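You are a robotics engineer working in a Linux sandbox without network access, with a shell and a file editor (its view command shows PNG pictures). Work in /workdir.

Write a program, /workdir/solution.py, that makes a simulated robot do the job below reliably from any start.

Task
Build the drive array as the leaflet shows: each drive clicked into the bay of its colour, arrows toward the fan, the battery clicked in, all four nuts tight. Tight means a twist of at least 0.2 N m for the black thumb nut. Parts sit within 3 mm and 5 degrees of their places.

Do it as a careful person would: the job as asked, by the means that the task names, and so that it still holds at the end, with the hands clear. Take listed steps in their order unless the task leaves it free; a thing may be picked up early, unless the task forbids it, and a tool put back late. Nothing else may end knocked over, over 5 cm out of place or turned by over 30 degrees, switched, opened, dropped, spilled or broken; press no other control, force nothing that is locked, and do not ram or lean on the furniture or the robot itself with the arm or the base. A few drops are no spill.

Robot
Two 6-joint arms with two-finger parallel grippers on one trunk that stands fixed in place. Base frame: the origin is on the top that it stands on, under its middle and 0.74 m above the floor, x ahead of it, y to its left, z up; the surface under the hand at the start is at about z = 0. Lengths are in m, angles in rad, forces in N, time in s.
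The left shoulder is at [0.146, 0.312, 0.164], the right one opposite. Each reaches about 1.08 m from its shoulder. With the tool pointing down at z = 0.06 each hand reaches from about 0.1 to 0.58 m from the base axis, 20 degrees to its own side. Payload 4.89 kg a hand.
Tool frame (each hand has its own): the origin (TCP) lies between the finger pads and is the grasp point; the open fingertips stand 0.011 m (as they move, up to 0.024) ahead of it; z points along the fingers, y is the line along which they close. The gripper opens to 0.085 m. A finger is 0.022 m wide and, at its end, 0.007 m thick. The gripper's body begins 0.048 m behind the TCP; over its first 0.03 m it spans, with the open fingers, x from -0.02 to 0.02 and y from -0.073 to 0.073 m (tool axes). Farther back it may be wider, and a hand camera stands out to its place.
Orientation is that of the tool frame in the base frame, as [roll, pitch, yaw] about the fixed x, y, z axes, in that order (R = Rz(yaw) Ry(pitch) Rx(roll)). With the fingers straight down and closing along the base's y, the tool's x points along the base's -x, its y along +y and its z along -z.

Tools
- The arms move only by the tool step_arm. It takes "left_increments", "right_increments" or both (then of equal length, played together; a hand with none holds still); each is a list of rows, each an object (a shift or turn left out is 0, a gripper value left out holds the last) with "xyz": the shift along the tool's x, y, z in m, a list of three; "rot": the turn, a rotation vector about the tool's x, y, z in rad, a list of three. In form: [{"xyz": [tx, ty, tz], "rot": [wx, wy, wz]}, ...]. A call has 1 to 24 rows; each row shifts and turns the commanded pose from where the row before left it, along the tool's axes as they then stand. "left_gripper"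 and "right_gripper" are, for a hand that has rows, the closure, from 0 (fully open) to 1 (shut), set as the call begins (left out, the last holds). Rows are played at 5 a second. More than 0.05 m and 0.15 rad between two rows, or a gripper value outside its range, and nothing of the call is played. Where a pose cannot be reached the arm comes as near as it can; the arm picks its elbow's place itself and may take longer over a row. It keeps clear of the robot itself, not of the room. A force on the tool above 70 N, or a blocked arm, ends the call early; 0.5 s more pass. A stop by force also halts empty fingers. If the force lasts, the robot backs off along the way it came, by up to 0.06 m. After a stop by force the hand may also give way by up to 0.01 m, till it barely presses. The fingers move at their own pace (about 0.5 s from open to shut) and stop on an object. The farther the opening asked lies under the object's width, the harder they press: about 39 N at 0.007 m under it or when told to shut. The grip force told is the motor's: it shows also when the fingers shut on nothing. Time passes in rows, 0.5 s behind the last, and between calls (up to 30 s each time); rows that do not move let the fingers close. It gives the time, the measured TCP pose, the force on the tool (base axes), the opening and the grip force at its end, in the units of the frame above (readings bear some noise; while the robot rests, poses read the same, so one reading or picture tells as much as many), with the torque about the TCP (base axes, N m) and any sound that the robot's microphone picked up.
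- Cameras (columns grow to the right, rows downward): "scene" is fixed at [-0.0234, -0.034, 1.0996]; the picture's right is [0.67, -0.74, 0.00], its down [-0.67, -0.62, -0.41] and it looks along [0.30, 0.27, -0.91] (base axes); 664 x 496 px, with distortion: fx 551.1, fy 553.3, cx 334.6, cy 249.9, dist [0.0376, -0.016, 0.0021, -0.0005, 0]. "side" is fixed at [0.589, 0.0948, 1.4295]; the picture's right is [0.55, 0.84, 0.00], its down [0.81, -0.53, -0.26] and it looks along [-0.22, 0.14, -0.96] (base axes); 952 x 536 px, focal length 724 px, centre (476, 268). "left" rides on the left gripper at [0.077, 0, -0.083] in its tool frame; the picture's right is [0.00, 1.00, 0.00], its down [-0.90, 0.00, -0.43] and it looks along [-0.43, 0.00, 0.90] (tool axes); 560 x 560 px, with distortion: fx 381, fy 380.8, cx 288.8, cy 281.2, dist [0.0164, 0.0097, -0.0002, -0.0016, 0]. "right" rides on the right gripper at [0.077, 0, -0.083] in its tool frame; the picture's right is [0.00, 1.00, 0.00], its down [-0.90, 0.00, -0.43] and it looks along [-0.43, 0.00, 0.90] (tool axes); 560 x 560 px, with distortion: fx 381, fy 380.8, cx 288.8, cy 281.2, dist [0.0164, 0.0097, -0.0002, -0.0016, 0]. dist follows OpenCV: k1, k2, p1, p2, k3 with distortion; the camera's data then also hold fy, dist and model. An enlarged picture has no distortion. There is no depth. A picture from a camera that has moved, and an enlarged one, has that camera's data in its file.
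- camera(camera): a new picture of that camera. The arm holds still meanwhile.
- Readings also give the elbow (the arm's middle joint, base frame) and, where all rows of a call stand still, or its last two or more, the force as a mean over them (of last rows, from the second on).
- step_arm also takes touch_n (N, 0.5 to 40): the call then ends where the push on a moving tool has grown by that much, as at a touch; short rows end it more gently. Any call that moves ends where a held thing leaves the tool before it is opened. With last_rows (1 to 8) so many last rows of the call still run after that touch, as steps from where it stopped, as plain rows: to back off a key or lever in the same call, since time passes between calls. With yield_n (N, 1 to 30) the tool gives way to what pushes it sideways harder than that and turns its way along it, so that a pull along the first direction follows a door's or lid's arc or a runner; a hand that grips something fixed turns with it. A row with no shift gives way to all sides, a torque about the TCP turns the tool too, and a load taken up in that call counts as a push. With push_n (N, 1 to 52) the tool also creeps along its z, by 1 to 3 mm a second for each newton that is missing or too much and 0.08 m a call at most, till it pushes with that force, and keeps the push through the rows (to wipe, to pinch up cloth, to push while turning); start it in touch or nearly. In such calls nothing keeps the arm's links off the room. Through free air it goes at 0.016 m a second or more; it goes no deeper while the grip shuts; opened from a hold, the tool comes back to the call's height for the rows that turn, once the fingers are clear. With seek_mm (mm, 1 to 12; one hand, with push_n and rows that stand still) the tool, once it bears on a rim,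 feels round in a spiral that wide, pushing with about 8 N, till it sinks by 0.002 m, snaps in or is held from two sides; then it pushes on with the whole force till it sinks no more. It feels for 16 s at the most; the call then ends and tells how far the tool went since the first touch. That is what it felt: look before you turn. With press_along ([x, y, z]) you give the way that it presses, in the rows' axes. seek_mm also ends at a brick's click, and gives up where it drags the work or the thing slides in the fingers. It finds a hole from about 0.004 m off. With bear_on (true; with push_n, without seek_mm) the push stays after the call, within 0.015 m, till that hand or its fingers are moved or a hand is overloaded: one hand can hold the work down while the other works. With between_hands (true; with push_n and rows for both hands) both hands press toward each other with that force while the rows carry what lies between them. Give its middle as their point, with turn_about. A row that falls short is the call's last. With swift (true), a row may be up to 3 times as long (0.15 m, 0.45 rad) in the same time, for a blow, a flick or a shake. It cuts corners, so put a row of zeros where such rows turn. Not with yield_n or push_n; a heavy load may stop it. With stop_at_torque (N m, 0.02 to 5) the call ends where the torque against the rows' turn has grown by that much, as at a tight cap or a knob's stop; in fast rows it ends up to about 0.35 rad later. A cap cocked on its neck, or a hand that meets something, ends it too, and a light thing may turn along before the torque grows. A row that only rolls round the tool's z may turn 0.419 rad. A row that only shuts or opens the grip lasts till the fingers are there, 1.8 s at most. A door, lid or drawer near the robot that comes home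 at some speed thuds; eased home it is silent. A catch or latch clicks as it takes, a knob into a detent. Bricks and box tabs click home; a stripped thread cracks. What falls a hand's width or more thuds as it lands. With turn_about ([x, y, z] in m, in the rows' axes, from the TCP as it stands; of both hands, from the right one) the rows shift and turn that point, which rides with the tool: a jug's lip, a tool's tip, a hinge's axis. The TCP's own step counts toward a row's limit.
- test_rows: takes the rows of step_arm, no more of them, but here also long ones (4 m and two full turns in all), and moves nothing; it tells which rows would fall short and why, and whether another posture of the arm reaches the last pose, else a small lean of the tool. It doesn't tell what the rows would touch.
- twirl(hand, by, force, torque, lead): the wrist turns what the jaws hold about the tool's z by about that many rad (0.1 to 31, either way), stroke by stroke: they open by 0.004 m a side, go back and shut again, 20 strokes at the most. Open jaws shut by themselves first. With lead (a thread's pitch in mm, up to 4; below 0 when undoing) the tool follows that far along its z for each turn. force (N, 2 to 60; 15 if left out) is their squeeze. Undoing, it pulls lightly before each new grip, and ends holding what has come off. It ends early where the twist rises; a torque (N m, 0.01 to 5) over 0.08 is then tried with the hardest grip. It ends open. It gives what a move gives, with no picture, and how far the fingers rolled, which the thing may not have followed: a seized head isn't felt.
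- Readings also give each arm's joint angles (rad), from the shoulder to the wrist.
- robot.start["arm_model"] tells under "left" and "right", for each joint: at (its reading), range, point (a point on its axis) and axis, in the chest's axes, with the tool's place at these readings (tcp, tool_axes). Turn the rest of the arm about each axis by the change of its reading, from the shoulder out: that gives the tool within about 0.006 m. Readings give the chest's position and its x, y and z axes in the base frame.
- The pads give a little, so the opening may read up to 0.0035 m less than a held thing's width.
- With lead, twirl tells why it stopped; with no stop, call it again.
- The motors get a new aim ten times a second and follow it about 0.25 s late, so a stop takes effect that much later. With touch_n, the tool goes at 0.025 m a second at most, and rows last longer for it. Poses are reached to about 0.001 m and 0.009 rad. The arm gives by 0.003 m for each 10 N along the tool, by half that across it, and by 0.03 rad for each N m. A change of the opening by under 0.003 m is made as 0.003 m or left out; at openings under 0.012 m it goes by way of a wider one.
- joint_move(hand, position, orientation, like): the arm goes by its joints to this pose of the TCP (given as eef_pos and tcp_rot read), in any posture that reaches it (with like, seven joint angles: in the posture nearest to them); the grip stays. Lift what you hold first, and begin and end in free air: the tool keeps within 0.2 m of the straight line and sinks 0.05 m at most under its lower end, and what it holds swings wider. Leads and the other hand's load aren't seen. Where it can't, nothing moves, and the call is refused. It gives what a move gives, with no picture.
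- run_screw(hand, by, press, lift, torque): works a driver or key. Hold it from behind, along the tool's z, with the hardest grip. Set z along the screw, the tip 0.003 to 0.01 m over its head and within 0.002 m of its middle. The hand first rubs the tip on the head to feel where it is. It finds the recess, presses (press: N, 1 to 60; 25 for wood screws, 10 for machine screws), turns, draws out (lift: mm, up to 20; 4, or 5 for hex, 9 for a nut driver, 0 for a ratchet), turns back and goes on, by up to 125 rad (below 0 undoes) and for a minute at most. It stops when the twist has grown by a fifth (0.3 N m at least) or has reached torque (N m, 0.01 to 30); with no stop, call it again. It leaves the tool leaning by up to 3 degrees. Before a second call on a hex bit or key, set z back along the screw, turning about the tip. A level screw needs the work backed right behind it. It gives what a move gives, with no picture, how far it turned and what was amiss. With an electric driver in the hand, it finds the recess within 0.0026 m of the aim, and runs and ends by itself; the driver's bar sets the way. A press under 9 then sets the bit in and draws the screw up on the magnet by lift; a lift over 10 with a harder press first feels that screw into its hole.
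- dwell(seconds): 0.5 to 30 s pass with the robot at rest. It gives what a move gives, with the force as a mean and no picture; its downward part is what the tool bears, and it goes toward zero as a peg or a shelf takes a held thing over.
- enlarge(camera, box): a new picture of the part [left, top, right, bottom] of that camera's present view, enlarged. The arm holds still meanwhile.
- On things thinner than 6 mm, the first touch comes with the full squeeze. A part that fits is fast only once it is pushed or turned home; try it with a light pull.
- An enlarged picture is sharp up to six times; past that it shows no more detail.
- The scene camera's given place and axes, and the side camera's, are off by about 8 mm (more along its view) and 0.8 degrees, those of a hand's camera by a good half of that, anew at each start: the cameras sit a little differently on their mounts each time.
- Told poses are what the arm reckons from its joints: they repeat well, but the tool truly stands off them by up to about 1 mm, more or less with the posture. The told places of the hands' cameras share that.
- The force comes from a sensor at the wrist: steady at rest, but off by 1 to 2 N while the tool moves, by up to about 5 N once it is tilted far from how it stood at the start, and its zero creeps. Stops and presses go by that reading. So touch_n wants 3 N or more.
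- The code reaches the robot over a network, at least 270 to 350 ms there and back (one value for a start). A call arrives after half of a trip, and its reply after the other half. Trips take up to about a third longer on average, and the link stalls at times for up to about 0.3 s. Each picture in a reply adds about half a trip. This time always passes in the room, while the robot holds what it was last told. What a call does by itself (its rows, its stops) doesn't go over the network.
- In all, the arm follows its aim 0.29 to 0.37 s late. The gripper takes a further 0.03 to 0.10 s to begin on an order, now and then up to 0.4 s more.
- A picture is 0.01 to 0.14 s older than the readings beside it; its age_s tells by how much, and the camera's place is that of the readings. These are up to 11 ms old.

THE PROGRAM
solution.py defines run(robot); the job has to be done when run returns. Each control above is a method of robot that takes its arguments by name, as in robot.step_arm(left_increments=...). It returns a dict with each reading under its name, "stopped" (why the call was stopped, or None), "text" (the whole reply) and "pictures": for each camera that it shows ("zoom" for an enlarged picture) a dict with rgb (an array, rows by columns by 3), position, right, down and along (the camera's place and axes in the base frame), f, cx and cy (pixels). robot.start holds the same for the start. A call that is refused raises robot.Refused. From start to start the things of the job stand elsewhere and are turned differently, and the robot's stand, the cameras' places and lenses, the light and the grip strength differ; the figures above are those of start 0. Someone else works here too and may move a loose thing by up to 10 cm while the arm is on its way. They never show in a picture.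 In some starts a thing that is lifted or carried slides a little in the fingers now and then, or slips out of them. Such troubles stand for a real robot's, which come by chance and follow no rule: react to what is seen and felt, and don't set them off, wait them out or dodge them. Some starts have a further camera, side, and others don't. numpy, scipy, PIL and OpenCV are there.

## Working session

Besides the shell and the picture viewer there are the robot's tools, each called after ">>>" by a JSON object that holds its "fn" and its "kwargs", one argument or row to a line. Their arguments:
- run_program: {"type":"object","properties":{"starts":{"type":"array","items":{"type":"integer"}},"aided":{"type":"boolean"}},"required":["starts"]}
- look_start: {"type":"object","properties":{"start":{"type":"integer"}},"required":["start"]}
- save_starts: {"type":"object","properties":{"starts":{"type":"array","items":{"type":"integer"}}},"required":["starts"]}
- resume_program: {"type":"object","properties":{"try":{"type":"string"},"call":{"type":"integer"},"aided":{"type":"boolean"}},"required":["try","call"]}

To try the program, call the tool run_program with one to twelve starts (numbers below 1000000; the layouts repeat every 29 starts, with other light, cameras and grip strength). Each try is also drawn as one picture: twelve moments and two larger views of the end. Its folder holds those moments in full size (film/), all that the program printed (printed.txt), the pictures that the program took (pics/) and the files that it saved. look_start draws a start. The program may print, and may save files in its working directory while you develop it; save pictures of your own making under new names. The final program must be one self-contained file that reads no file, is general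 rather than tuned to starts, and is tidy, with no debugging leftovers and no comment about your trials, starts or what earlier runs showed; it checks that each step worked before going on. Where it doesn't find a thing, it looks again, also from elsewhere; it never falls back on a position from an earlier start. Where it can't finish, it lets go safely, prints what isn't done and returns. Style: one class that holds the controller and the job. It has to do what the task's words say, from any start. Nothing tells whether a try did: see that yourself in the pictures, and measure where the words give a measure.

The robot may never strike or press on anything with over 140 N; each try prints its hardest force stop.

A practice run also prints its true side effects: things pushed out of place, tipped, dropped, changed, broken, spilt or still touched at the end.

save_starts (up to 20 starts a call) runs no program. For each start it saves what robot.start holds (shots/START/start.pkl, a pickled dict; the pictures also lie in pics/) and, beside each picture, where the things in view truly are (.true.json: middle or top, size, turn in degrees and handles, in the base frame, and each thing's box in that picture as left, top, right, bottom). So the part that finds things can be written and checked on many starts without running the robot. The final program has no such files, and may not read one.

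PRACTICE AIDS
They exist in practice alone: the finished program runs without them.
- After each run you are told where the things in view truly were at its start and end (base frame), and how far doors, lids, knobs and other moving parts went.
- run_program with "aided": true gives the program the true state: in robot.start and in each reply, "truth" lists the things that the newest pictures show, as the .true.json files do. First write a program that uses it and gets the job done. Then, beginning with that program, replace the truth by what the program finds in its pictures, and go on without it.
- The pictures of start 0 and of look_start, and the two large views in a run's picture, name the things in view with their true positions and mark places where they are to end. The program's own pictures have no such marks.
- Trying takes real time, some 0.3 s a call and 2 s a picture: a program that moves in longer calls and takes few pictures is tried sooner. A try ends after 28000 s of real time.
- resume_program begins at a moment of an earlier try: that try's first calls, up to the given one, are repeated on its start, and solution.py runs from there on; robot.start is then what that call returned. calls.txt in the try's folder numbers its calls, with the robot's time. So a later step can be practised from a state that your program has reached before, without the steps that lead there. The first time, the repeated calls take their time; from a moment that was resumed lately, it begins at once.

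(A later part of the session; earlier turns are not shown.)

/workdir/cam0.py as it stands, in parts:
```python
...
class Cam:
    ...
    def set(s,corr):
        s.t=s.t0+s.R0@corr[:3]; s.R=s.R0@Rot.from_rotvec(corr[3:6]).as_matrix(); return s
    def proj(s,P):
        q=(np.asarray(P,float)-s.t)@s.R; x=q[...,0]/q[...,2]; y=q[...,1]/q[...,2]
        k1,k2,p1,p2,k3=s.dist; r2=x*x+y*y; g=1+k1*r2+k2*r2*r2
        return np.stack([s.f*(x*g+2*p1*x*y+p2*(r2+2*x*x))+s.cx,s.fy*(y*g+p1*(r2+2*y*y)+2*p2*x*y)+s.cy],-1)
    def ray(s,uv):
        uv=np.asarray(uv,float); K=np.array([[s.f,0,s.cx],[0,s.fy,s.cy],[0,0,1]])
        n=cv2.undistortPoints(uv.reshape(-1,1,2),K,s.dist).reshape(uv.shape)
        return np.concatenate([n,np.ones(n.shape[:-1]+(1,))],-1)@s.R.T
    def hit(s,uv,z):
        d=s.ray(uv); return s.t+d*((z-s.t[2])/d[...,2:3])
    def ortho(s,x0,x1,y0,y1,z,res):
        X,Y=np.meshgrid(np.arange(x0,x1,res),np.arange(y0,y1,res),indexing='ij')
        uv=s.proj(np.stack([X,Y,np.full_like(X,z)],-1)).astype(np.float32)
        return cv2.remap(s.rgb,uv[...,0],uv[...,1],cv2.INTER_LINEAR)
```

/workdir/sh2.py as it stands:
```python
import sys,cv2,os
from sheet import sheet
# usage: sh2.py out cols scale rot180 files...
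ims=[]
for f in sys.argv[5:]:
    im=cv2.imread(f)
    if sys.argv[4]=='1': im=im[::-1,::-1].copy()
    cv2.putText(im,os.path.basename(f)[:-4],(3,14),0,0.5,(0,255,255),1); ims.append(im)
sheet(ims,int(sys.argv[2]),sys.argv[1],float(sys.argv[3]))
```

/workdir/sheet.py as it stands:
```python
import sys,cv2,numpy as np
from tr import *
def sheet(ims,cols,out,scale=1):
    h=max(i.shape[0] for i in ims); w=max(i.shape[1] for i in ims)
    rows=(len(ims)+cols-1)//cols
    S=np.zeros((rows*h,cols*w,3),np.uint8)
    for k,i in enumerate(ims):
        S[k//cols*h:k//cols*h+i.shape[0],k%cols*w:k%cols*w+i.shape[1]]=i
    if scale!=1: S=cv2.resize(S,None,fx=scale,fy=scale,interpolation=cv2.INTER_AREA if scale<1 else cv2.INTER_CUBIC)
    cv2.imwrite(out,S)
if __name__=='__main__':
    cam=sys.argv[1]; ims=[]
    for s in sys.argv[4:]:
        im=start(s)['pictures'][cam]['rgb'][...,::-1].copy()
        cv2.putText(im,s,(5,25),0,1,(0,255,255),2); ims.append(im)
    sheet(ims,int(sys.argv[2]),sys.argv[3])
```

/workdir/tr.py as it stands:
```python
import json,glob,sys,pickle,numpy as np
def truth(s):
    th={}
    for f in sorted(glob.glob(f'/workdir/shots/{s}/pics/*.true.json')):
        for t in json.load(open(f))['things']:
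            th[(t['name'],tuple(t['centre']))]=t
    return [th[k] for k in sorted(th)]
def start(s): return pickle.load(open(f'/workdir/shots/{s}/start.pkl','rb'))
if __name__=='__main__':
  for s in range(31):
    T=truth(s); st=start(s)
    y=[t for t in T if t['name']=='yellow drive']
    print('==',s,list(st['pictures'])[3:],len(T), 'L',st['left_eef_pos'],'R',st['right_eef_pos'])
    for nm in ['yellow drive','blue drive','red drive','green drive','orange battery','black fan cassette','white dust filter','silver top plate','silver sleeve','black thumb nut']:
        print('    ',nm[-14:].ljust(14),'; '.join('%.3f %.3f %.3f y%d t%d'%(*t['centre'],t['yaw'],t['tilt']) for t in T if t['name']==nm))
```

```bash
cd /workdir; ls runs; grep -A0 TEST runs/006*/printed.txt | cut -c1-700
```

```text
003_start1
004_start1
005_start1
006_start1
006_start14
006_start15
006_start4
runs/006_start1/printed.txt:TEST left [0.24, 0.44, 0.1] {'stopped': None, 'text': "left hand would fall short: row 3, 4, 5 (row 3: the arm would meet the robot's body; short by 0.015 m and 0.0 rad; no clear posture reaches the last pose from here; it does with the tool turned by [0.0, 0.262, 0.0] rad about the base axes)", 'left hand would fall short': "row 3, 4, 5 (row 3: the arm would meet the robot's body; short by 0.015 m and 0.0 rad; no clear posture reaches the last pose from here; it does with the tool turned by [0.0, 0.262, 0.0] rad about the base axes)", 'truth': [{'name': 'black fan cassette', 'centre': [0.375, -0.105, 0.058], 'size': [0.025, 0.08, 0.098], 'yaw': -90.0, 'tilt': 0, 
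runs/006_start1/printed.txt:TEST left [0.24, 0.39, 0.1] {'stopped': None, 'text': "left hand would fall short: row 4, 5 (row 4: the arm would meet the robot's body; short by 0.004 m and 0.0 rad; no clear posture reaches the last pose from here; it does with the tool turned by [-0.192, 0.192, 0.0] rad about the base axes)", 'left hand would fall short': "row 4, 5 (row 4: the arm would meet the robot's body; short by 0.004 m and 0.0 rad; no clear posture reaches the last pose from here; it does with the tool turned by [-0.192, 0.192, 0.0] rad about the base axes)", 'truth': [{'name': 'black fan cassette', 'centre': [0.375, -0.105, 0.058], 'size': [0.025, 0.08, 0.098], 'yaw': -90.0, 'tilt': 0, 
runs/006_start1/printed.txt:TEST left [0.24, 0.31, 0.1] {'stopped': None, 'text': "left hand would fall short: row 5 (row 5: the arm would meet the robot's body; short by 0.025 m and 0.0 rad; no clear posture reaches the last pose from here; it does with the tool turned by [0.0, 0.262, 0.0] rad about the base axes)", 'left hand would fall short': "row 5 (row 5: the arm would meet the robot's body; short by 0.025 m and 0.0 rad; no clear posture reaches the last pose from here; it does with the tool turned by [0.0, 0.262, 0.0] rad about the base axes)", 'truth': [{'name': 'black fan cassette', 'centre': [0.375, -0.105, 0.058], 'size': [0.025, 0.08, 0.098], 'yaw': -90.0, 'tilt': 0, 'foot_top_z'
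runs/006_start1/printed.txt:TEST left [0.24, 0.44, 0.1] {'stopped': None, 'text': "left hand would fall short: row 3, 4, 5 (row 3: the arm would meet the robot's body; short by 0.021 m and 0.0 rad; no clear posture reaches the last pose from here; it does with the tool turned by [0.035, 0.262, 0.0] rad about the base axes)", 'left hand would fall short': "row 3, 4, 5 (row 3: the arm would meet the robot's body; short by 0.021 m and 0.0 rad; no clear posture reaches the last pose from here; it does with the tool turned by [0.035, 0.262, 0.0] rad about the base axes)", 'truth': [{'name': 'black fan cassette', 'centre': [0.375, -0.105, 0.058], 'size': [0.025, 0.08, 0.098], 'yaw': -90.0, 'tilt':
runs/006_start1/printed.txt:TEST left [0.24, 0.39, 0.1] {'stopped': None, 'text': "left hand would fall short: row 4, 5 (row 4: the arm would meet the robot's body; short by 0.051 m and 0.0 rad; no clear posture reaches the last pose from here; it does with the tool turned by [0.262, -0.035, 0.0] rad about the base axes)", 'left hand would fall short': "row 4, 5 (row 4: the arm would meet the robot's body; short by 0.051 m and 0.0 rad; no clear posture reaches the last pose from here; it does with the tool turned by [0.262, -0.035, 0.0] rad about the base axes)", 'truth': [{'name': 'black fan cassette', 'centre': [0.375, -0.105, 0.058], 'size': [0.025, 0.08, 0.098], 'yaw': -90.0, 'tilt': 0, 
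runs/006_start1/printed.txt:TEST left [0.24, 0.31, 0.1] {'stopped': None, 'text': 'every row is in reach', 'every row is in reach': '', 'truth': [{'name': 'black fan cassette', 'centre': [0.375, -0.105, 0.058], 'size': [0.025, 0.08, 0.098], 'yaw': -90.0, 'tilt': 0, 'foot_top_z': [0.009, 0.107]}, {'name': 'white dust filter', 'centre': [0.375, -0.165, 0.062], 'size': [0.012, 0.08, 0.106], 'yaw': -90.0, 'tilt': 0, 'foot_top_z': [0.009, 0.115]}, {'name': 'silver top plate', 'centre': [0.378, 0.09, 0.029], 'size': [0.27, 0.125, 0.04], 'yaw': -90.0, 'tilt': 0, 'foot_top_z': [0.009, 0.049]}, {'name': 'silver sleeve', 'centre': [0.195, -0.1, 0.052], 'size': [0.016, 0.016, 0.086], 'yaw': -90.0, 'til
runs/006_start1/printed.txt:TEST right [0.013, -0.258, 0.012] {'stopped': None, 'text': "right hand would fall short: row 3, 4, 5 (row 3: the arm would meet the robot's body; short by 0.063 m and 0.0 rad; no clear posture reaches the last pose from here; it does with the tool turned by [-0.401, -0.349, 0.0] rad about the base axes)", 'right hand would fall short': "row 3, 4, 5 (row 3: the arm would meet the robot's body; short by 0.063 m and 0.0 rad; no clear posture reaches the last pose from here; it does with the tool turned by [-0.401, -0.349, 0.0] rad about the base axes)", 'truth': [{'name': 'black fan cassette', 'centre': [0.375, -0.105, 0.058], 'size': [0.025, 0.08, 0.098], 'yaw': -9
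runs/006_start1/printed.txt:TEST right [0.013, -0.258, 0.012] {'stopped': None, 'text': "right hand would fall short: row 2, 3, 4, 5 (row 2: the arm would meet the robot's body; short by 0.01 m and 0.0 rad; no clear posture reaches the last pose from here; it does with the tool turned by [-0.035, -0.262, 0.0] rad about the base axes)", 'right hand would fall short': "row 2, 3, 4, 5 (row 2: the arm would meet the robot's body; short by 0.01 m and 0.0 rad; no clear posture reaches the last pose from here; it does with the tool turned by [-0.035, -0.262, 0.0] rad about the base axes)", 'truth': [{'name': 'black fan cassette', 'centre': [0.375, -0.105, 0.058], 'size': [0.025, 0.08, 0.098], 'yaw'
runs/006_start1/printed.txt:TEST right [0.025, -0.171, 0.012] {'stopped': None, 'text': "right hand would fall short: row 5 (row 5: the arm would meet the robot's body; short by 0.012 m and 0.0 rad; no clear posture reaches the last pose from here; it does with the tool turned by [-0.017, -0.262, 0.0] rad about the base axes)", 'right hand would fall short': "row 5 (row 5: the arm would meet the robot's body; short by 0.012 m and 0.0 rad; no clear posture reaches the last pose from here; it does with the tool turned by [-0.017, -0.262, 0.0] rad about the base axes)", 'truth': [{'name': 'black fan cassette', 'centre': [0.375, -0.105, 0.058], 'size': [0.025, 0.08, 0.098], 'yaw': -90.0, 'tilt':
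runs/006_start1/printed.txt:TEST left [0.02, -0.119, 0.012] {'stopped': None, 'text': 'left hand would fall short: row 1, 2, 3, 4, 5 (row 1: the arm would meet the other arm; short by 0.015 m and 0.052 rad; no clear posture reaches the last pose from here; it does with the tool turned by [-0.017, 0.262, 0.0] rad about the base axes)', 'left hand would fall short': 'row 1, 2, 3, 4, 5 (row 1: the arm would meet the other arm; short by 0.015 m and 0.052 rad; no clear posture reaches the last pose from here; it does with the tool turned by [-0.017, 0.262, 0.0] rad about the base axes)', 'truth': [{'name': 'black fan cassette', 'centre': [0.375, -0.105, 0.058], 'size': [0.025, 0.08, 0.098], 'yaw'
runs/006_start1/printed.txt:TEST left [0.013, -0.258, 0.012] {'stopped': None, 'text': 'left hand would fall short: row 1, 2, 3, 4, 5 (row 1: the arm would meet the other arm; short by 0.128 m and 0.384 rad; no clear posture reaches the last pose from here; it does with the tool turned by [-0.349, -0.401, 0.0] rad about the base axes)', 'left hand would fall short': 'row 1, 2, 3, 4, 5 (row 1: the arm would meet the other arm; short by 0.128 m and 0.384 rad; no clear posture reaches the last pose from here; it does with the tool turned by [-0.349, -0.401, 0.0] rad about the base axes)', 'truth': [{'name': 'black fan cassette', 'centre': [0.375, -0.105, 0.058], 'size': [0.025, 0.08, 0.098], 'y
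runs/006_start1/printed.txt:TEST right [0.04, 0.088, 0.012] {'stopped': None, 'text': "right hand would fall short: row 5 (row 5: the arm would meet the robot's body; short by 0.012 m and 0.0 rad; no clear posture reaches the last pose from here; it does with the tool turned by [-0.262, 0.017, 0.0] rad about the base axes)", 'right hand would fall short': "row 5 (row 5: the arm would meet the robot's body; short by 0.012 m and 0.0 rad; no clear posture reaches the last pose from here; it does with the tool turned by [-0.262, 0.017, 0.0] rad about the base axes)", 'truth': [{'name': 'black fan cassette', 'centre': [0.375, -0.105, 0.058], 'size': [0.025, 0.08, 0.098], 'yaw': -90.0, 'tilt': 0, 
runs/006_start1/printed.txt:TEST right [0.0, 0.0, 0.012] {'stopped': None, 'text': "right hand would fall short: row 1, 2, 3, 4, 5 (row 1: the arm would meet the robot's body; short by 0.043 m and 0.105 rad; no clear posture reaches the last pose from here)", 'right hand would fall short': "row 1, 2, 3, 4, 5 (row 1: the arm would meet the robot's body; short by 0.043 m and 0.105 rad; no clear posture reaches the last pose from here)", 'truth': [{'name': 'black fan cassette', 'centre': [0.375, -0.105, 0.058], 'size': [0.025, 0.08, 0.098], 'yaw': -90.0, 'tilt': 0, 'foot_top_z': [0.009, 0.107]}, {'name': 'white dust filter', 'centre': [0.375, -0.165, 0.062], 'size': [0.012, 0.08, 0.106], 'yaw':
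--
runs/006_start14/printed.txt:TEST left [0.24, 0.44, 0.1] {'stopped': None, 'text': "left hand would fall short: row 3, 4, 5 (row 3: the arm would meet the robot's body; short by 0.015 m and 0.0 rad; no clear posture reaches the last pose from here; it does with the tool turned by [0.0, 0.262, 0.0] rad about the base axes)", 'left hand would fall short': "row 3, 4, 5 (row 3: the arm would meet the robot's body; short by 0.015 m and 0.0 rad; no clear posture reaches the last pose from here; it does with the tool turned by [0.0, 0.262, 0.0] rad about the base axes)", 'truth': [{'name': 'black fan cassette', 'centre': [0.425, -0.005, 0.058], 'size': [0.025, 0.08, 0.098], 'yaw': -90.0, 'tilt': 0,
runs/006_start14/printed.txt:TEST left [0.24, 0.39, 0.1] {'stopped': None, 'text': "left hand would fall short: row 4, 5 (row 4: the arm would meet the robot's body; short by 0.004 m and 0.0 rad; no clear posture reaches the last pose from here; it does with the tool turned by [-0.192, 0.192, 0.0] rad about the base axes)", 'left hand would fall short': "row 4, 5 (row 4: the arm would meet the robot's body; short by 0.004 m and 0.0 rad; no clear posture reaches the last pose from here; it does with the tool turned by [-0.192, 0.192, 0.0] rad about the base axes)", 'truth': [{'name': 'black fan cassette', 'centre': [0.425, -0.005, 0.058], 'size': [0.025, 0.08, 0.098], 'yaw': -90.0, 'tilt': 0,
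runs/006_start14/printed.txt:TEST left [0.24, 0.31, 0.1] {'stopped': None, 'text': "left hand would fall short: row 5 (row 5: the arm would meet the robot's body; short by 0.024 m and 0.0 rad; no clear posture reaches the last pose from here; it does with the tool turned by [0.0, 0.262, 0.0] rad about the base axes)", 'left hand would fall short': "row 5 (row 5: the arm would meet the robot's body; short by 0.024 m and 0.0 rad; no clear posture reaches the last pose from here; it does with the tool turned by [0.0, 0.262, 0.0] rad about the base axes)", 'truth': [{'name': 'black fan cassette', 'centre': [0.425, -0.005, 0.058], 'size': [0.025, 0.08, 0.098], 'yaw': -90.0, 'tilt': 0, 'foot_top_z
runs/006_start14/printed.txt:TEST left [0.24, 0.44, 0.1] {'stopped': None, 'text': "left hand would fall short: row 3, 4, 5 (row 3: the arm would meet the robot's body; short by 0.02 m and 0.0 rad; no clear posture reaches the last pose from here; it does with the tool turned by [0.035, 0.262, 0.0] rad about the base axes)", 'left hand would fall short': "row 3, 4, 5 (row 3: the arm would meet the robot's body; short by 0.02 m and 0.0 rad; no clear posture reaches the last pose from here; it does with the tool turned by [0.035, 0.262, 0.0] rad about the base axes)", 'truth': [{'name': 'black fan cassette', 'centre': [0.425, -0.005, 0.058], 'size': [0.025, 0.08, 0.098], 'yaw': -90.0, 'tilt': 
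runs/006_start14/printed.txt:TEST left [0.24, 0.39, 0.1] {'stopped': None, 'text': "left hand would fall short: row 4, 5 (row 4: the arm would meet the robot's body; short by 0.051 m and 0.0 rad; no clear posture reaches the last pose from here; it does with the tool turned by [0.262, -0.035, 0.0] rad about the base axes)", 'left hand would fall short': "row 4, 5 (row 4: the arm would meet the robot's body; short by 0.051 m and 0.0 rad; no clear posture reaches the last pose from here; it does with the tool turned by [0.262, -0.035, 0.0] rad about the base axes)", 'truth': [{'name': 'black fan cassette', 'centre': [0.425, -0.005, 0.058], 'size': [0.025, 0.08, 0.098], 'yaw': -90.0, 'tilt': 0,
runs/006_start14/printed.txt:TEST left [0.24, 0.31, 0.1] {'stopped': None, 'text': 'every row is in reach', 'every row is in reach': '', 'truth': [{'name': 'black fan cassette', 'centre': [0.425, -0.005, 0.058], 'size': [0.025, 0.08, 0.098], 'yaw': -90.0, 'tilt': 0, 'foot_top_z': [0.009, 0.107]}, {'name': 'white dust filter', 'centre': [0.425, -0.065, 0.062], 'size': [0.012, 0.08, 0.106], 'yaw': -90.0, 'tilt': 0, 'foot_top_z': [0.009, 0.115]}, {'name': 'silver top plate', 'centre': [0.428, 0.19, 0.029], 'size': [0.27, 0.125, 0.04], 'yaw': -90.0, 'tilt': 0, 'foot_top_z': [0.009, 0.049]}, {'name': 'silver sleeve', 'centre': [0.245, 0.0, 0.052], 'size': [0.016, 0.016, 0.086], 'yaw': -90.0, 'til
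runs/006_start14/printed.txt:TEST right [0.013, -0.258, 0.012] {'stopped': None, 'text': "right hand would fall short: row 3, 4, 5 (row 3: the arm would meet the robot's body; short by 0.064 m and 0.0 rad; no clear posture reaches the last pose from here; it does with the tool turned by [-0.401, -0.349, 0.0] rad about the base axes)", 'right hand would fall short': "row 3, 4, 5 (row 3: the arm would meet the robot's body; short by 0.064 m and 0.0 rad; no clear posture reaches the last pose from here; it does with the tool turned by [-0.401, -0.349, 0.0] rad about the base axes)", 'truth': [{'name': 'black fan cassette', 'centre': [0.425, -0.005, 0.058], 'size': [0.025, 0.08, 0.098], 'yaw': -
runs/006_start14/printed.txt:TEST right [0.013, -0.258, 0.012] {'stopped': None, 'text': "right hand would fall short: row 2, 3, 4, 5 (row 2: the arm would meet the robot's body; short by 0.012 m and 0.0 rad; no clear posture reaches the last pose from here; it does with the tool turned by [-0.035, -0.262, 0.0] rad about the base axes)", 'right hand would fall short': "row 2, 3, 4, 5 (row 2: the arm would meet the robot's body; short by 0.012 m and 0.0 rad; no clear posture reaches the last pose from here; it does with the tool turned by [-0.035, -0.262, 0.0] rad about the base axes)", 'truth': [{'name': 'black fan cassette', 'centre': [0.425, -0.005, 0.058], 'size': [0.025, 0.08, 0.098], 'y
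runs/006_start14/printed.txt:TEST right [0.025, -0.171, 0.012] {'stopped': None, 'text': "right hand would fall short: row 5 (row 5: the arm would meet the robot's body; short by 0.013 m and 0.0 rad; no clear posture reaches the last pose from here; it does with the tool turned by [-0.017, -0.262, 0.0] rad about the base axes)", 'right hand would fall short': "row 5 (row 5: the arm would meet the robot's body; short by 0.013 m and 0.0 rad; no clear posture reaches the last pose from here; it does with the tool turned by [-0.017, -0.262, 0.0] rad about the base axes)", 'truth': [{'name': 'black fan cassette', 'centre': [0.425, -0.005, 0.058], 'size': [0.025, 0.08, 0.098], 'yaw': -90.0, 'tilt'
< truncated lines 32-42 >
...tilt': 0, 'foot_top_z': [0.009, 0.107]}, {'name': 'white dust filter', 'centre': [0.375, -0.115, 0.062], 'size': [0.012, 0.08, 0.106], 'yaw': -90.0, 'tilt': 0, 'foot_top_z': [0.009, 0.115]}, {'name': 'silver top plate', 'centre': [0.378, 0.14, 0.029], 'size': [0.27, 0.125, 0.04], 'yaw': -90.0, 'tilt': 0, 'foot_top_z': [0.009, 0.049]}, {'name': 'silver sleeve', 'centre': [0.195, -0.05, 0.052], 'size': [0.016, 0.016, 0.086], 'yaw': -90.0, 't
runs/006_start15/printed.txt:TEST right [0.013, -0.258, 0.012] {'stopped': None, 'text': "right hand would fall short: row 3, 4, 5 (row 3: the arm would meet the robot's body; short by 0.063 m and 0.0 rad; no clear posture reaches the last pose from here; it does with the tool turned by [-0.401, -0.349, 0.0] rad about the base axes)", 'right hand would fall short': "row 3, 4, 5 (row 3: the arm would meet the robot's body; short by 0.063 m and 0.0 rad; no clear posture reaches the last pose from here; it does with the tool turned by [-0.401, -0.349, 0.0] rad about the base axes)", 'truth': [{'name': 'black fan cassette',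 'centre': [0.375, -0.055, 0.058], 'size': [0.025, 0.08, 0.098], 'yaw': -
runs/006_start15/printed.txt:TEST right [0.013, -0.258, 0.012] {'stopped': None, 'text': "right hand would fall short: row 2, 3, 4, 5 (row 2: the arm would meet the robot's body; short by 0.01 m and 0.0 rad; no clear posture reaches the last pose from here; it does with the tool turned by [-0.035, -0.262, 0.0] rad about the base axes)", 'right hand would fall short': "row 2, 3, 4, 5 (row 2: the arm would meet the robot's body; short by 0.01 m and 0.0 rad; no clear posture reaches the last pose from here; it does with the tool turned by [-0.035, -0.262, 0.0] rad about the base axes)", 'truth': [{'name': 'black fan cassette', 'centre': [0.375, -0.055, 0.058], 'size': [0.025, 0.08, 0.098], 'yaw
runs/006_start15/printed.txt:TEST right [0.025, -0.171, 0.012] {'stopped': None, 'text': "right hand would fall short: row 5 (row 5: the arm would meet the robot's body; short by 0.013 m and 0.0 rad; no clear posture reaches the last pose from here; it does with the tool turned by [-0.017, -0.262, 0.0] rad about the base axes)", 'right hand would fall short': "row 5 (row 5: the arm would meet the robot's body; short by 0.013 m and 0.0 rad; no clear posture reaches the last pose from here; it does with the tool turned by [-0.017, -0.262, 0.0] rad about the base axes)", 'truth': [{'name': 'black fan cassette', 'centre': [0.375, -0.055, 0.058], 'size': [0.025, 0.08, 0.098], 'yaw': -90.0, 'tilt'
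runs/006_start15/printed.txt:TEST left [0.02, -0.119, 0.012] {'stopped': None, 'text': 'left hand would fall short: row 1, 2, 3, 4, 5 (row 1: the arm would meet the other arm; short by 0.016 m and 0.052 rad; no clear posture reaches the last pose from here; it does with the tool turned by [-0.017, 0.262, 0.0] rad about the base axes)', 'left hand would fall short': 'row 1, 2, 3, 4, 5 (row 1: the arm would meet the other arm; short by 0.016 m and 0.052 rad; no clear posture reaches the last pose from here; it does with the tool turned by [-0.017, 0.262, 0.0] rad about the base axes)', 'truth': [{'name': 'black fan cassette', 'centre': [0.375, -0.055, 0.058], 'size': [0.025, 0.08, 0.098], 'yaw
runs/006_start15/printed.txt:TEST left [0.013, -0.258, 0.012] {'stopped': None, 'text': 'left hand would fall short: row 1, 2, 3, 4, 5 (row 1: the arm would meet the other arm; short by 0.131 m and 0.384 rad; no clear posture reaches the last pose from here; it does with the tool turned by [-0.349, -0.401, 0.0] rad about the base axes)', 'left hand would fall short': 'row 1, 2, 3, 4, 5 (row 1: the arm would meet the other arm; short by 0.131 m and 0.384 rad; no clear posture reaches the last pose from here; it does with the tool turned by [-0.349, -0.401, 0.0] rad about the base axes)', 'truth': [{'name': 'black fan cassette', 'centre': [0.375, -0.055, 0.058], 'size': [0.025, 0.08, 0.098], '
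runs/006_start15/printed.txt:TEST right [0.04, 0.088, 0.012] {'stopped': None, 'text': "right hand would fall short: row 5 (row 5: the arm would meet the robot's body; short by 0.014 m and 0.0 rad; no clear posture reaches the last pose from here; it does with the tool turned by [-0.262, 0.017, 0.0] rad about the base axes)", 'right hand would fall short': "row 5 (row 5: the arm would meet the robot's body; short by 0.014 m and 0.0 rad; no clear posture reaches the last pose from here; it does with the tool turned by [-0.262, 0.017, 0.0] rad about the base axes)", 'truth': [{'name': 'black fan cassette', 'centre': [0.375, -0.055, 0.058], 'size': [0.025, 0.08, 0.098], 'yaw': -90.0, 'tilt': 0,
runs/006_start15/printed.txt:TEST right [0.0, 0.0, 0.012] {'stopped': None, 'text': "right hand would fall short: row 1, 2, 3, 4, 5 (row 1: the arm would meet the robot's body; short by 0.043 m and 0.105 rad; no clear posture reaches the last pose from here)", 'right hand would fall short': "row 1, 2, 3, 4, 5 (row 1: the arm would meet the robot's body; short by 0.043 m and 0.105 rad; no clear posture reaches the last pose from here)", 'truth': [{'name': 'black fan cassette', 'centre': [0.375, -0.055, 0.058], 'size': [0.025, 0.08, 0.098], 'yaw': -90.0, 'tilt': 0, 'foot_top_z': [0.009, 0.107]}, {'name': 'white dust filter', 'centre': [0.375, -0.115, 0.062], 'size': [0.012, 0.08, 0.106], 'yaw'
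--
runs/006_start4/printed.txt:TEST left [0.24, 0.44, 0.1] {'stopped': None, 'text': "left hand would fall short: row 3, 4, 5 (row 3: the arm would meet the robot's body; short by 0.015 m and 0.0 rad; no clear posture reaches the last pose from here; it does with the tool turned by [0.0, 0.262, 0.0] rad about the base axes)", 'left hand would fall short': "row 3, 4, 5 (row 3: the arm would meet the robot's body; short by 0.015 m and 0.0 rad; no clear posture reaches the last pose from here; it does with the tool turned by [0.0, 0.262, 0.0] rad about the base axes)", 'truth': [{'name': 'black fan cassette', 'centre': [0.392, -0.304, 0.031], 'size': [0.025, 0.08, 0.098], 'yaw': 163.0, 'tilt': 90,
runs/006_start4/printed.txt:TEST left [0.24, 0.39, 0.1] {'stopped': None, 'text': "left hand would fall short: row 4, 5 (row 4: the arm would meet the robot's body; short by 0.024 m and 0.0 rad; no clear posture reaches the last pose from here; it does with the tool turned by [0.0, 0.262, 0.0] rad about the base axes)", 'left hand would fall short': "row 4, 5 (row 4: the arm would meet the robot's body; short by 0.024 m and 0.0 rad; no clear posture reaches the last pose from here; it does with the tool turned by [0.0, 0.262, 0.0] rad about the base axes)", 'truth': [{'name': 'black fan cassette', 'centre': [0.392, -0.304, 0.031], 'size': [0.025, 0.08, 0.098], 'yaw': 163.0, 'tilt': 90, 'foot
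runs/006_start4/printed.txt:TEST left [0.24, 0.31, 0.1] {'stopped': None, 'text': "left hand would fall short: row 5 (row 5: the arm would meet the robot's body; short by 0.024 m and 0.0 rad; no clear posture reaches the last pose from here; it does with the tool turned by [0.0, 0.262, 0.0] rad about the base axes)", 'left hand would fall short': "row 5 (row 5: the arm would meet the robot's body; short by 0.024 m and 0.0 rad; no clear posture reaches the last pose from here; it does with the tool turned by [0.0, 0.262, 0.0] rad about the base axes)", 'truth': [{'name': 'black fan cassette', 'centre': [0.392, -0.304, 0.031], 'size': [0.025, 0.08, 0.098], 'yaw': 163.0, 'tilt': 90, 'foot_top_z
runs/006_start4/printed.txt:TEST left [0.24, 0.44, 0.1] {'stopped': None, 'text': "left hand would fall short: row 3, 4, 5 (row 3: the arm would meet the robot's body; short by 0.021 m and 0.0 rad; no clear posture reaches the last pose from here; it does with the tool turned by [0.035, 0.262, 0.0] rad about the base axes)", 'left hand would fall short': "row 3, 4, 5 (row 3: the arm would meet the robot's body; short by 0.021 m and 0.0 rad; no clear posture reaches the last pose from here; it does with the tool turned by [0.035, 0.262, 0.0] rad about the base axes)", 'truth': [{'name': 'black fan cassette', 'centre': [0.392, -0.304, 0.031], 'size': [0.025, 0.08, 0.098], 'yaw': 163.0, 'tilt':
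runs/006_start4/printed.txt:TEST left [0.24, 0.39, 0.1] {'stopped': None, 'text': "left hand would fall short: row 4, 5 (row 4: the arm would meet the robot's body; short by 0.052 m and 0.0 rad; no clear posture reaches the last pose from here; it does with the tool turned by [0.262, -0.035, 0.0] rad about the base axes)", 'left hand would fall short': "row 4, 5 (row 4: the arm would meet the robot's body; short by 0.052 m and 0.0 rad; no clear posture reaches the last pose from here; it does with the tool turned by [0.262, -0.035, 0.0] rad about the base axes)", 'truth': [{'name': 'black fan cassette', 'centre': [0.392, -0.304, 0.031], 'size': [0.025, 0.08, 0.098], 'yaw': 163.0, 'tilt': 90,
runs/006_start4/printed.txt:TEST left [0.24, 0.31, 0.1] {'stopped': None, 'text': 'every row is in reach', 'every row is in reach': '', 'truth': [{'name': 'black fan cassette', 'centre': [0.392, -0.304, 0.031], 'size': [0.025, 0.08, 0.098], 'yaw': 163.0, 'tilt': 90, 'foot_top_z': [0.009, 0.052]}, {'name': 'white dust filter', 'centre': [0.375, -0.165, 0.062], 'size': [0.012, 0.08, 0.106], 'yaw': -90.0, 'tilt': 0, 'foot_top_z': [0.009, 0.115]}, {'name': 'silver top plate', 'centre': [0.378, 0.09, 0.029], 'size': [0.27, 0.125, 0.04], 'yaw': -90.0, 'tilt': 0, 'foot_top_z': [0.009, 0.049]}, {'name': 'silver sleeve', 'centre': [0.195, -0.1, 0.052], 'size': [0.016, 0.016, 0.086], 'yaw': -90.0, 'ti
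runs/006_start4/printed.txt:TEST right [0.013, -0.258, 0.012] {'stopped': None, 'text': "right hand would fall short: row 3, 4, 5 (row 3: the arm would meet the robot's body; short by 0.064 m and 0.0 rad; no clear posture reaches the last pose from here; it does with the tool turned by [-0.401, -0.349, 0.0] rad about the base axes)", 'right hand would fall short': "row 3, 4, 5 (row 3: the arm would meet the robot's body; short by 0.064 m and 0.0 rad; no clear posture reaches the last pose from here; it does with the tool turned by [-0.401, -0.349, 0.0] rad about the base axes)", 'truth': [{'name': 'black fan cassette', 'centre': [0.392, -0.304, 0.031], 'size': [0.025, 0.08, 0.098], 'yaw': 16
runs/006_start4/printed.txt:TEST right [0.013, -0.258, 0.012] {'stopped': None, 'text': "right hand would fall short: row 2, 3, 4, 5 (row 2: the arm would meet the robot's body; short by 0.01 m and 0.0 rad; no clear posture reaches the last pose from here; it does with the tool turned by [-0.035, -0.262, 0.0] rad about the base axes)", 'right hand would fall short': "row 2, 3, 4, 5 (row 2: the arm would meet the robot's body; short by 0.01 m and 0.0 rad; no clear posture reaches the last pose from here; it does with the tool turned by [-0.035, -0.262, 0.0] rad about the base axes)", 'truth': [{'name': 'black fan cassette', 'centre': [0.392, -0.304, 0.031], 'size': [0.025, 0.08, 0.098], 'yaw'
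runs/006_start4/printed.txt:TEST right [0.025, -0.171, 0.012] {'stopped': None, 'text': "right hand would fall short: row 5 (row 5: the arm would meet the robot's body; short by 0.013 m and 0.0 rad; no clear posture reaches the last pose from here; it does with the tool turned by [-0.017, -0.262, 0.0] rad about the base axes)", 'right hand would fall short': "row 5 (row 5: the arm would meet the robot's body; short by 0.013 m and 0.0 rad; no clear posture reaches the last pose from here; it does with the tool turned by [-0.017, -0.262, 0.0] rad about the base axes)", 'truth': [{'name': 'black fan cassette', 'centre': [0.392, -0.304, 0.031], 'size': [0.025, 0.08, 0.098], 'yaw': 163.0, 'tilt':
runs/006_start4/printed.txt:TEST left [0.02, -0.119, 0.012] {'stopped': None, 'text': 'left hand would fall short: row 1, 2, 3, 4, 5 (row 1: the arm would meet the other arm; short by 0.016 m and 0.052 rad; no clear posture reaches the last pose from here; it does with the tool turned by [-0.017, 0.262, 0.0] rad about the base axes)', 'left hand would fall short': 'row 1, 2, 3, 4, 5 (row 1: the arm would meet the other arm; short by 0.016 m and 0.052 rad; no clear posture reaches the last pose from here; it does with the tool turned by [-0.017, 0.262, 0.0] rad about the base axes)', 'truth': [{'name': 'black fan cassette', 'centre': [0.392, -0.304, 0.031], 'size': [0.025, 0.08, 0.098], 'yaw'
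runs/006_start4/printed.txt:TEST left [0.013, -0.258, 0.012] {'stopped': None, 'text': 'left hand would fall short: row 1, 2, 3, 4, 5 (row 1: the arm would meet the other arm; short by 0.129 m and 0.384 rad; no clear posture reaches the last pose from here; it does with the tool turned by [-0.349, -0.401, 0.0] rad about the base axes)', 'left hand would fall short': 'row 1, 2, 3, 4, 5 (row 1: the arm would meet the other arm; short by 0.129 m and 0.384 rad; no clear posture reaches the last pose from here; it does with the tool turned by [-0.349, -0.401, 0.0] rad about the base axes)', 'truth': [{'name': 'black fan cassette', 'centre': [0.392, -0.304, 0.031], 'size': [0.025, 0.08, 0.098], 'y
runs/006_start4/printed.txt:TEST right [0.04, 0.088, 0.012] {'stopped': None, 'text': "right hand would fall short: row 5 (row 5: the arm would meet the robot's body; short by 0.015 m and 0.0 rad; no clear posture reaches the last pose from here; it does with the tool turned by [-0.262, 0.017, 0.0] rad about the base axes)", 'right hand would fall short': "row 5 (row 5: the arm would meet the robot's body; short by 0.015 m and 0.0 rad; no clear posture reaches the last pose from here; it does with the tool turned by [-0.262, 0.017, 0.0] rad about the base axes)", 'truth': [{'name': 'black fan cassette', 'centre': [0.392, -0.304, 0.031], 'size': [0.025, 0.08, 0.098], 'yaw': 163.0, 'tilt': 90,
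runs/006_start4/printed.txt:TEST right [0.0, 0.0, 0.012] {'stopped': None, 'text': "right hand would fall short: row 1, 2, 3, 4, 5 (row 1: the arm would meet the robot's body; short by 0.043 m and 0.105 rad; no clear posture reaches the last pose from here)", 'right hand would fall short': "row 1, 2, 3, 4, 5 (row 1: the arm would meet the robot's body; short by 0.043 m and 0.105 rad; no clear posture reaches the last pose from here)", 'truth': [{'name': 'black fan cassette', 'centre': [0.392, -0.304, 0.031], 'size': [0.025, 0.08, 0.098], 'yaw': 163.0, 'tilt': 90, 'foot_top_z': [0.009, 0.052]}, {'name': 'white dust filter', 'centre': [0.375, -0.165, 0.062], 'size': [0.012, 0.08, 0.106], 'yaw'
```

```bash
cd /workdir
grep -v TEST runs/006_start15/printed.txt | cut -c1-60,130-260 | head -4
cat > ba2.py <<'E'
import pickle,cv2,numpy as np,sys
from cam0 import *
from tr import truth
from scipy.optimize import least_squares
np.set_printoptions(precision=2,suppress=True,linewidth=150)
H={'red':0,'yellow':26,'green':65,'blue':113}
Y={'red':0.075,'yellow':0.042,'green':0.009,'blue':-0.024}
def load(s):
    P=pickle.load(open(f'runs/006_start{s}/cal.pkl','rb'))
    y=[t for t in truth(s) if t['name']=='yellow drive'][0]['centre']; c0=np.array([y[0]-0.01,y[1]-0.18,0])
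    obs=[]
    for i,p in enumerate(P):
        c=Cam(p); hsv=cv2.cvtColor(p['rgb'],cv2.COLOR_RGB2HSV).astype(int)
        for k,(nm,h) in enumerate(H.items()):
            m=((abs((hsv[...,0]-h+90)%180-90)<(6 if nm in('yellow','red') else 12))&(hsv[...,1]>110)&(hsv[...,2]>70)).astype(np.uint8)
            n,lab,st,ce=cv2.connectedComponentsWithStats(m)
            for j in range(1,n):
                if st[j,4]<100 or st[j,0]<4 or st[j,1]<4 or st[j,0]+st[j,2]>556 or st[j,1]+st[j,3]>556: continue
                v,u=np.nonzero(lab==j); W=c.hit(np.stack([u,v],1),0.039)
                w=np.linalg.norm(W-c.t,axis=1)**3/np.linalg.norm(c.ray(np.stack([u,v],1)),axis=1)**3
                ctr=(W*w[:,None]).sum(0)/w.sum(); ext=W.max(0)-W.min(0); d=ctr-c0
                fill=st[j,4]/cv2.contourArea(cv2.convexHull(np.stack([u,v],1).astype(np.int32)))
                if abs(d[1]-Y[nm])<0.02 and abs(abs(d[0])-0.052)<0.02 and 0.013<ext[0]<0.018 and 0.02<ext[1]<0.025 and fill>0.99:
                    obs.append((i,2*k+int(d[0]>0),c.proj(ctr),ctr,ext))
    return P,c0,obs
def fit(s,verbose=True):
    P,c0,obs=load(s); cams=[Cam(p) for p in P]
    X0=np.array([np.mean([o[3] for o in obs if o[1]==k],0) for k in range(8)])
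    def res(x,detail=False):
        r=[]
        for i,k,uv,_,_ in obs:
            c=cams[i].set(x[:6] if P[i]['hand']=='left' else x[6:12])
            X=x[12:36].reshape(8,3)[k]
            r.append((c.proj(X)+x[36:38]-uv)/c.f*np.linalg.norm(X-c.t)*1000)
        return np.array(r) if detail else np.r_[np.ravel(r),x[:12]/np.tile([.004]*3+[.006]*3,2)*0.3]
    o=least_squares(res,np.r_[np.zeros(12),X0.ravel(),0,0],x_scale=np.r_[np.full(36,1e-3),1,1])
    r=res(o.x,True)
    if verbose:
        print('start',s,len(obs),o.x[:12]*1000,o.x[36:],r.std(0)); print(((o.x[12:36].reshape(8,3)-c0)*1000).T)
        print(' '.join('%d:%.2f,%.2f'%(i,*r[[j for j,q in enumerate(obs) if q[0]==i]].mean(0)) for i in range(0,32,2) if any(q[0]==i for q in obs)))
    return P,c0,o.x
if __name__=='__main__':
    for s in (1,14,4,15): pickle.dump(fit(s),open(f'v/ba{s}.pkl','wb'))
E
python3 ba2.py
```

```text
 right t 2.3 [0.4499, -0.3994, 0.3302] [-3.141, 0.002, -3.14tilt: [0.478, 1.183]']
 left t 5.2 [0.36, 0.1393, 0.3295] [-3.141, 0.002, 3.141] F lt: [0.478, 1.183]']
 left t 12.7 [0.2516, 0.1595, 0.2291] [-3.141, 0.0, 3.141] Flt: [0.478, 1.183]']
 left t 16.1 [0.2248, 0.1592, 0.3607] [-3.141, 0.0, 3.141] Filt: [0.478, 1.183]']
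start 1 239 [-6.09  1.13 -3.66  9.41 -2.98  4.58  2.5  -2.61  0.75  0.9  -3.07  6.67] [0.2  0.14] [0.35 0.39]
[[-53.48  49.08 -53.66  48.89 -53.81  48.74 -54.01  48.55]
 [ 74.39  73.81  41.48  40.85   8.44   7.93 -24.51 -25.04]
 [ 44.6   44.47  44.66  44.58  44.62  44.65  44.81  44.76]]
0:-0.07,-0.52 2:-0.07,-0.18 4:-0.18,0.20 6:-0.33,0.80 8:0.26,-0.53 10:0.70,-0.38 12:-0.43,0.72 14:0.01,-0.15 16:0.04,-0.01 18:0.00,0.03 20:0.45,0.03 22:0.20,-0.34 24:0.30,0.31 26:-0.34,0.22 28:-0.76,-0.14 30:0.02,0.10
start 14 244 [ 3.83 -2.12 -6.04  0.9  -1.64  0.37 -1.46  4.51 -0.8  -5.34  5.73  5.34] [0.1  0.09] [0.27 0.23]
[[-53.87  49.05 -53.86  49.04 -53.9   48.99 -53.88  48.97]
 [ 74.25  74.17  41.17  41.08   8.09   8.04 -24.97 -24.98]
 [ 44.79  44.81  44.84  44.69  45.08  44.78  44.94  45.04]]
0:-0.10,0.06 2:-0.06,0.08 4:-0.14,-0.42 6:-0.09,-0.14 8:0.14,-0.22 10:0.64,0.09 12:-0.33,0.51 14:-0.06,0.08 16:0.05,-0.15 18:0.04,-0.07 20:0.34,0.16 22:0.30,-0.04 24:0.00,0.30 26:-0.38,0.01 28:-0.45,-0.31 30:0.02,0.10
start 4 245 [-1.11 -5.98  5.91 -8.23 -1.92 11.91  0.07 -0.72 -9.87 -0.5  -7.46 -3.05] [0.11 0.1 ] [0.28 0.26]
[[-53.81  48.97 -53.99  48.74 -54.19  48.55 -54.42  48.32]
 [ 74.08  73.35  41.05  40.29   8.03   7.32 -25.01 -25.68]
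 [ 45.1   45.08  45.18  45.16  45.14  45.25  45.2   45.26]]
0:0.09,0.12 2:0.00,0.13 4:-0.26,-0.25 6:-0.22,-0.24 8:0.28,-0.10 10:0.54,-0.01 12:-0.31,0.38 14:-0.19,0.01 16:0.34,-0.15 18:0.14,-0.10 20:-0.05,0.28 22:0.24,0.50 24:-0.28,-0.32 26:-0.32,0.15 28:-0.31,-0.33 30:0.26,0.04
start 15 239 [ -0.98 -18.71  50.29  -5.01 -16.93  49.88  -0.9  -16.72  67.68  -7.1   -6.32  24.23] [-0.04  0.19] [2.01 2.23]
[[-36.24  45.43 -37.73  44.03 -38.73  42.83 -40.06  41.27]
 [ 64.95  60.68  38.74  34.41  12.36   8.11 -13.74 -17.96]
 [ 46.46  44.21  46.69  44.62  48.12  45.09  48.15  44.61]]
0:0.11,1.06 2:0.06,0.27 4:-0.13,0.32 6:-0.85,0.68 8:1.40,0.39 10:-3.74,-1.35 12:3.03,-1.67 14:0.08,0.27 16:-0.52,0.35 18:-0.42,-0.13 20:-0.43,1.66 22:0.77,0.24 24:-1.03,0.37 26:1.53,1.05 28:2.17,2.81 30:-2.24,-5.60
```

```bash
cd /workdir; cat > m1.py <<'E'
import pickle,cv2,numpy as np
from cam0 import *
P,c0,x=pickle.load(open('v/ba14.pkl','rb')); c0=c0+[-0.0025,0,0]
def cam(i): return Cam(P[i],x[:6] if P[i]['hand']=='left' else x[6:12],0.4)
res=0.0002
ims=[]
for i in (3,16):
    im=cam(i).ortho(c0[0]-0.075,c0[0]+0.075,c0[1]-0.15,c0[1]+0.15,0.0449,res)[...,::-1].copy()
    im=(255*(im/255.)**0.6).astype(np.uint8)
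    for k in range(-14,15):
        u=int(round((k*0.01+0.15)/res)); cv2.line(im,(u,0),(u,12),(0,255,255)); cv2.putText(im,str(k*10),(u-12,26),0,0.4,(0,255,255))
    for k in range(-7,8):
        v=int(round((k*0.01+0.075)/res)); cv2.line(im,(0,v),(12,v),(0,255,255)); cv2.putText(im,str(k*10),(14,v+4),0,0.4,(0,255,255))
    ims.append(im)
cv2.imwrite('v/a.png',np.vstack(ims))
# left/right separately for 15
import ba2
P,c0,obs=ba2.load(15)
for i in range(0,32,2):
    o=[q for q in obs if q[0]==i and q[1] in(0,6)]
    print(i,[np.round((q[3]-c0)[:2]*1000,1) for q in o],end='; ')
E
python3 m1.py
```

```text
0 [array([-41.7,  76.6]), array([-41.8, -21.6])]; 2 [array([-42. ,  76.7]), array([-42. , -21.6])]; 4 [array([-44.1,  75.8]), array([-44.1, -20.9])]; 6 [array([-42.9,  74.4]), array([-43. , -22.8])]; 8 [array([-42.9,  78.4]), array([-42.9, -19.6])]; 10 [array([-52.3,  82.9]), array([-52.3, -14.6])]; 12 [array([-44.4,  66.6]), array([-44.5, -30.9])]; 14 [array([-42.6,  76.3]), array([-42.6, -21.2])]; 16 [array([-51.7, -27.3])]; 18 [array([-49.5,  79.1]), array([-50.7, -25.9])]; 20 [array([-59.5,  80.9]), array([-61., -27.])]; 22 [array([-53.1,  72.7]), array([-55.1, -34.9])]; 24 [array([-54.8, -18. ])]; 26 [array([-50.3,  75.4]), array([-52.9, -31. ])]; 28 [array([-45.1,  74.7]), array([-47.8, -31.4])]; 30 [array([-41.7,  84.3]), array([-50.3, -18.1])]; 
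```

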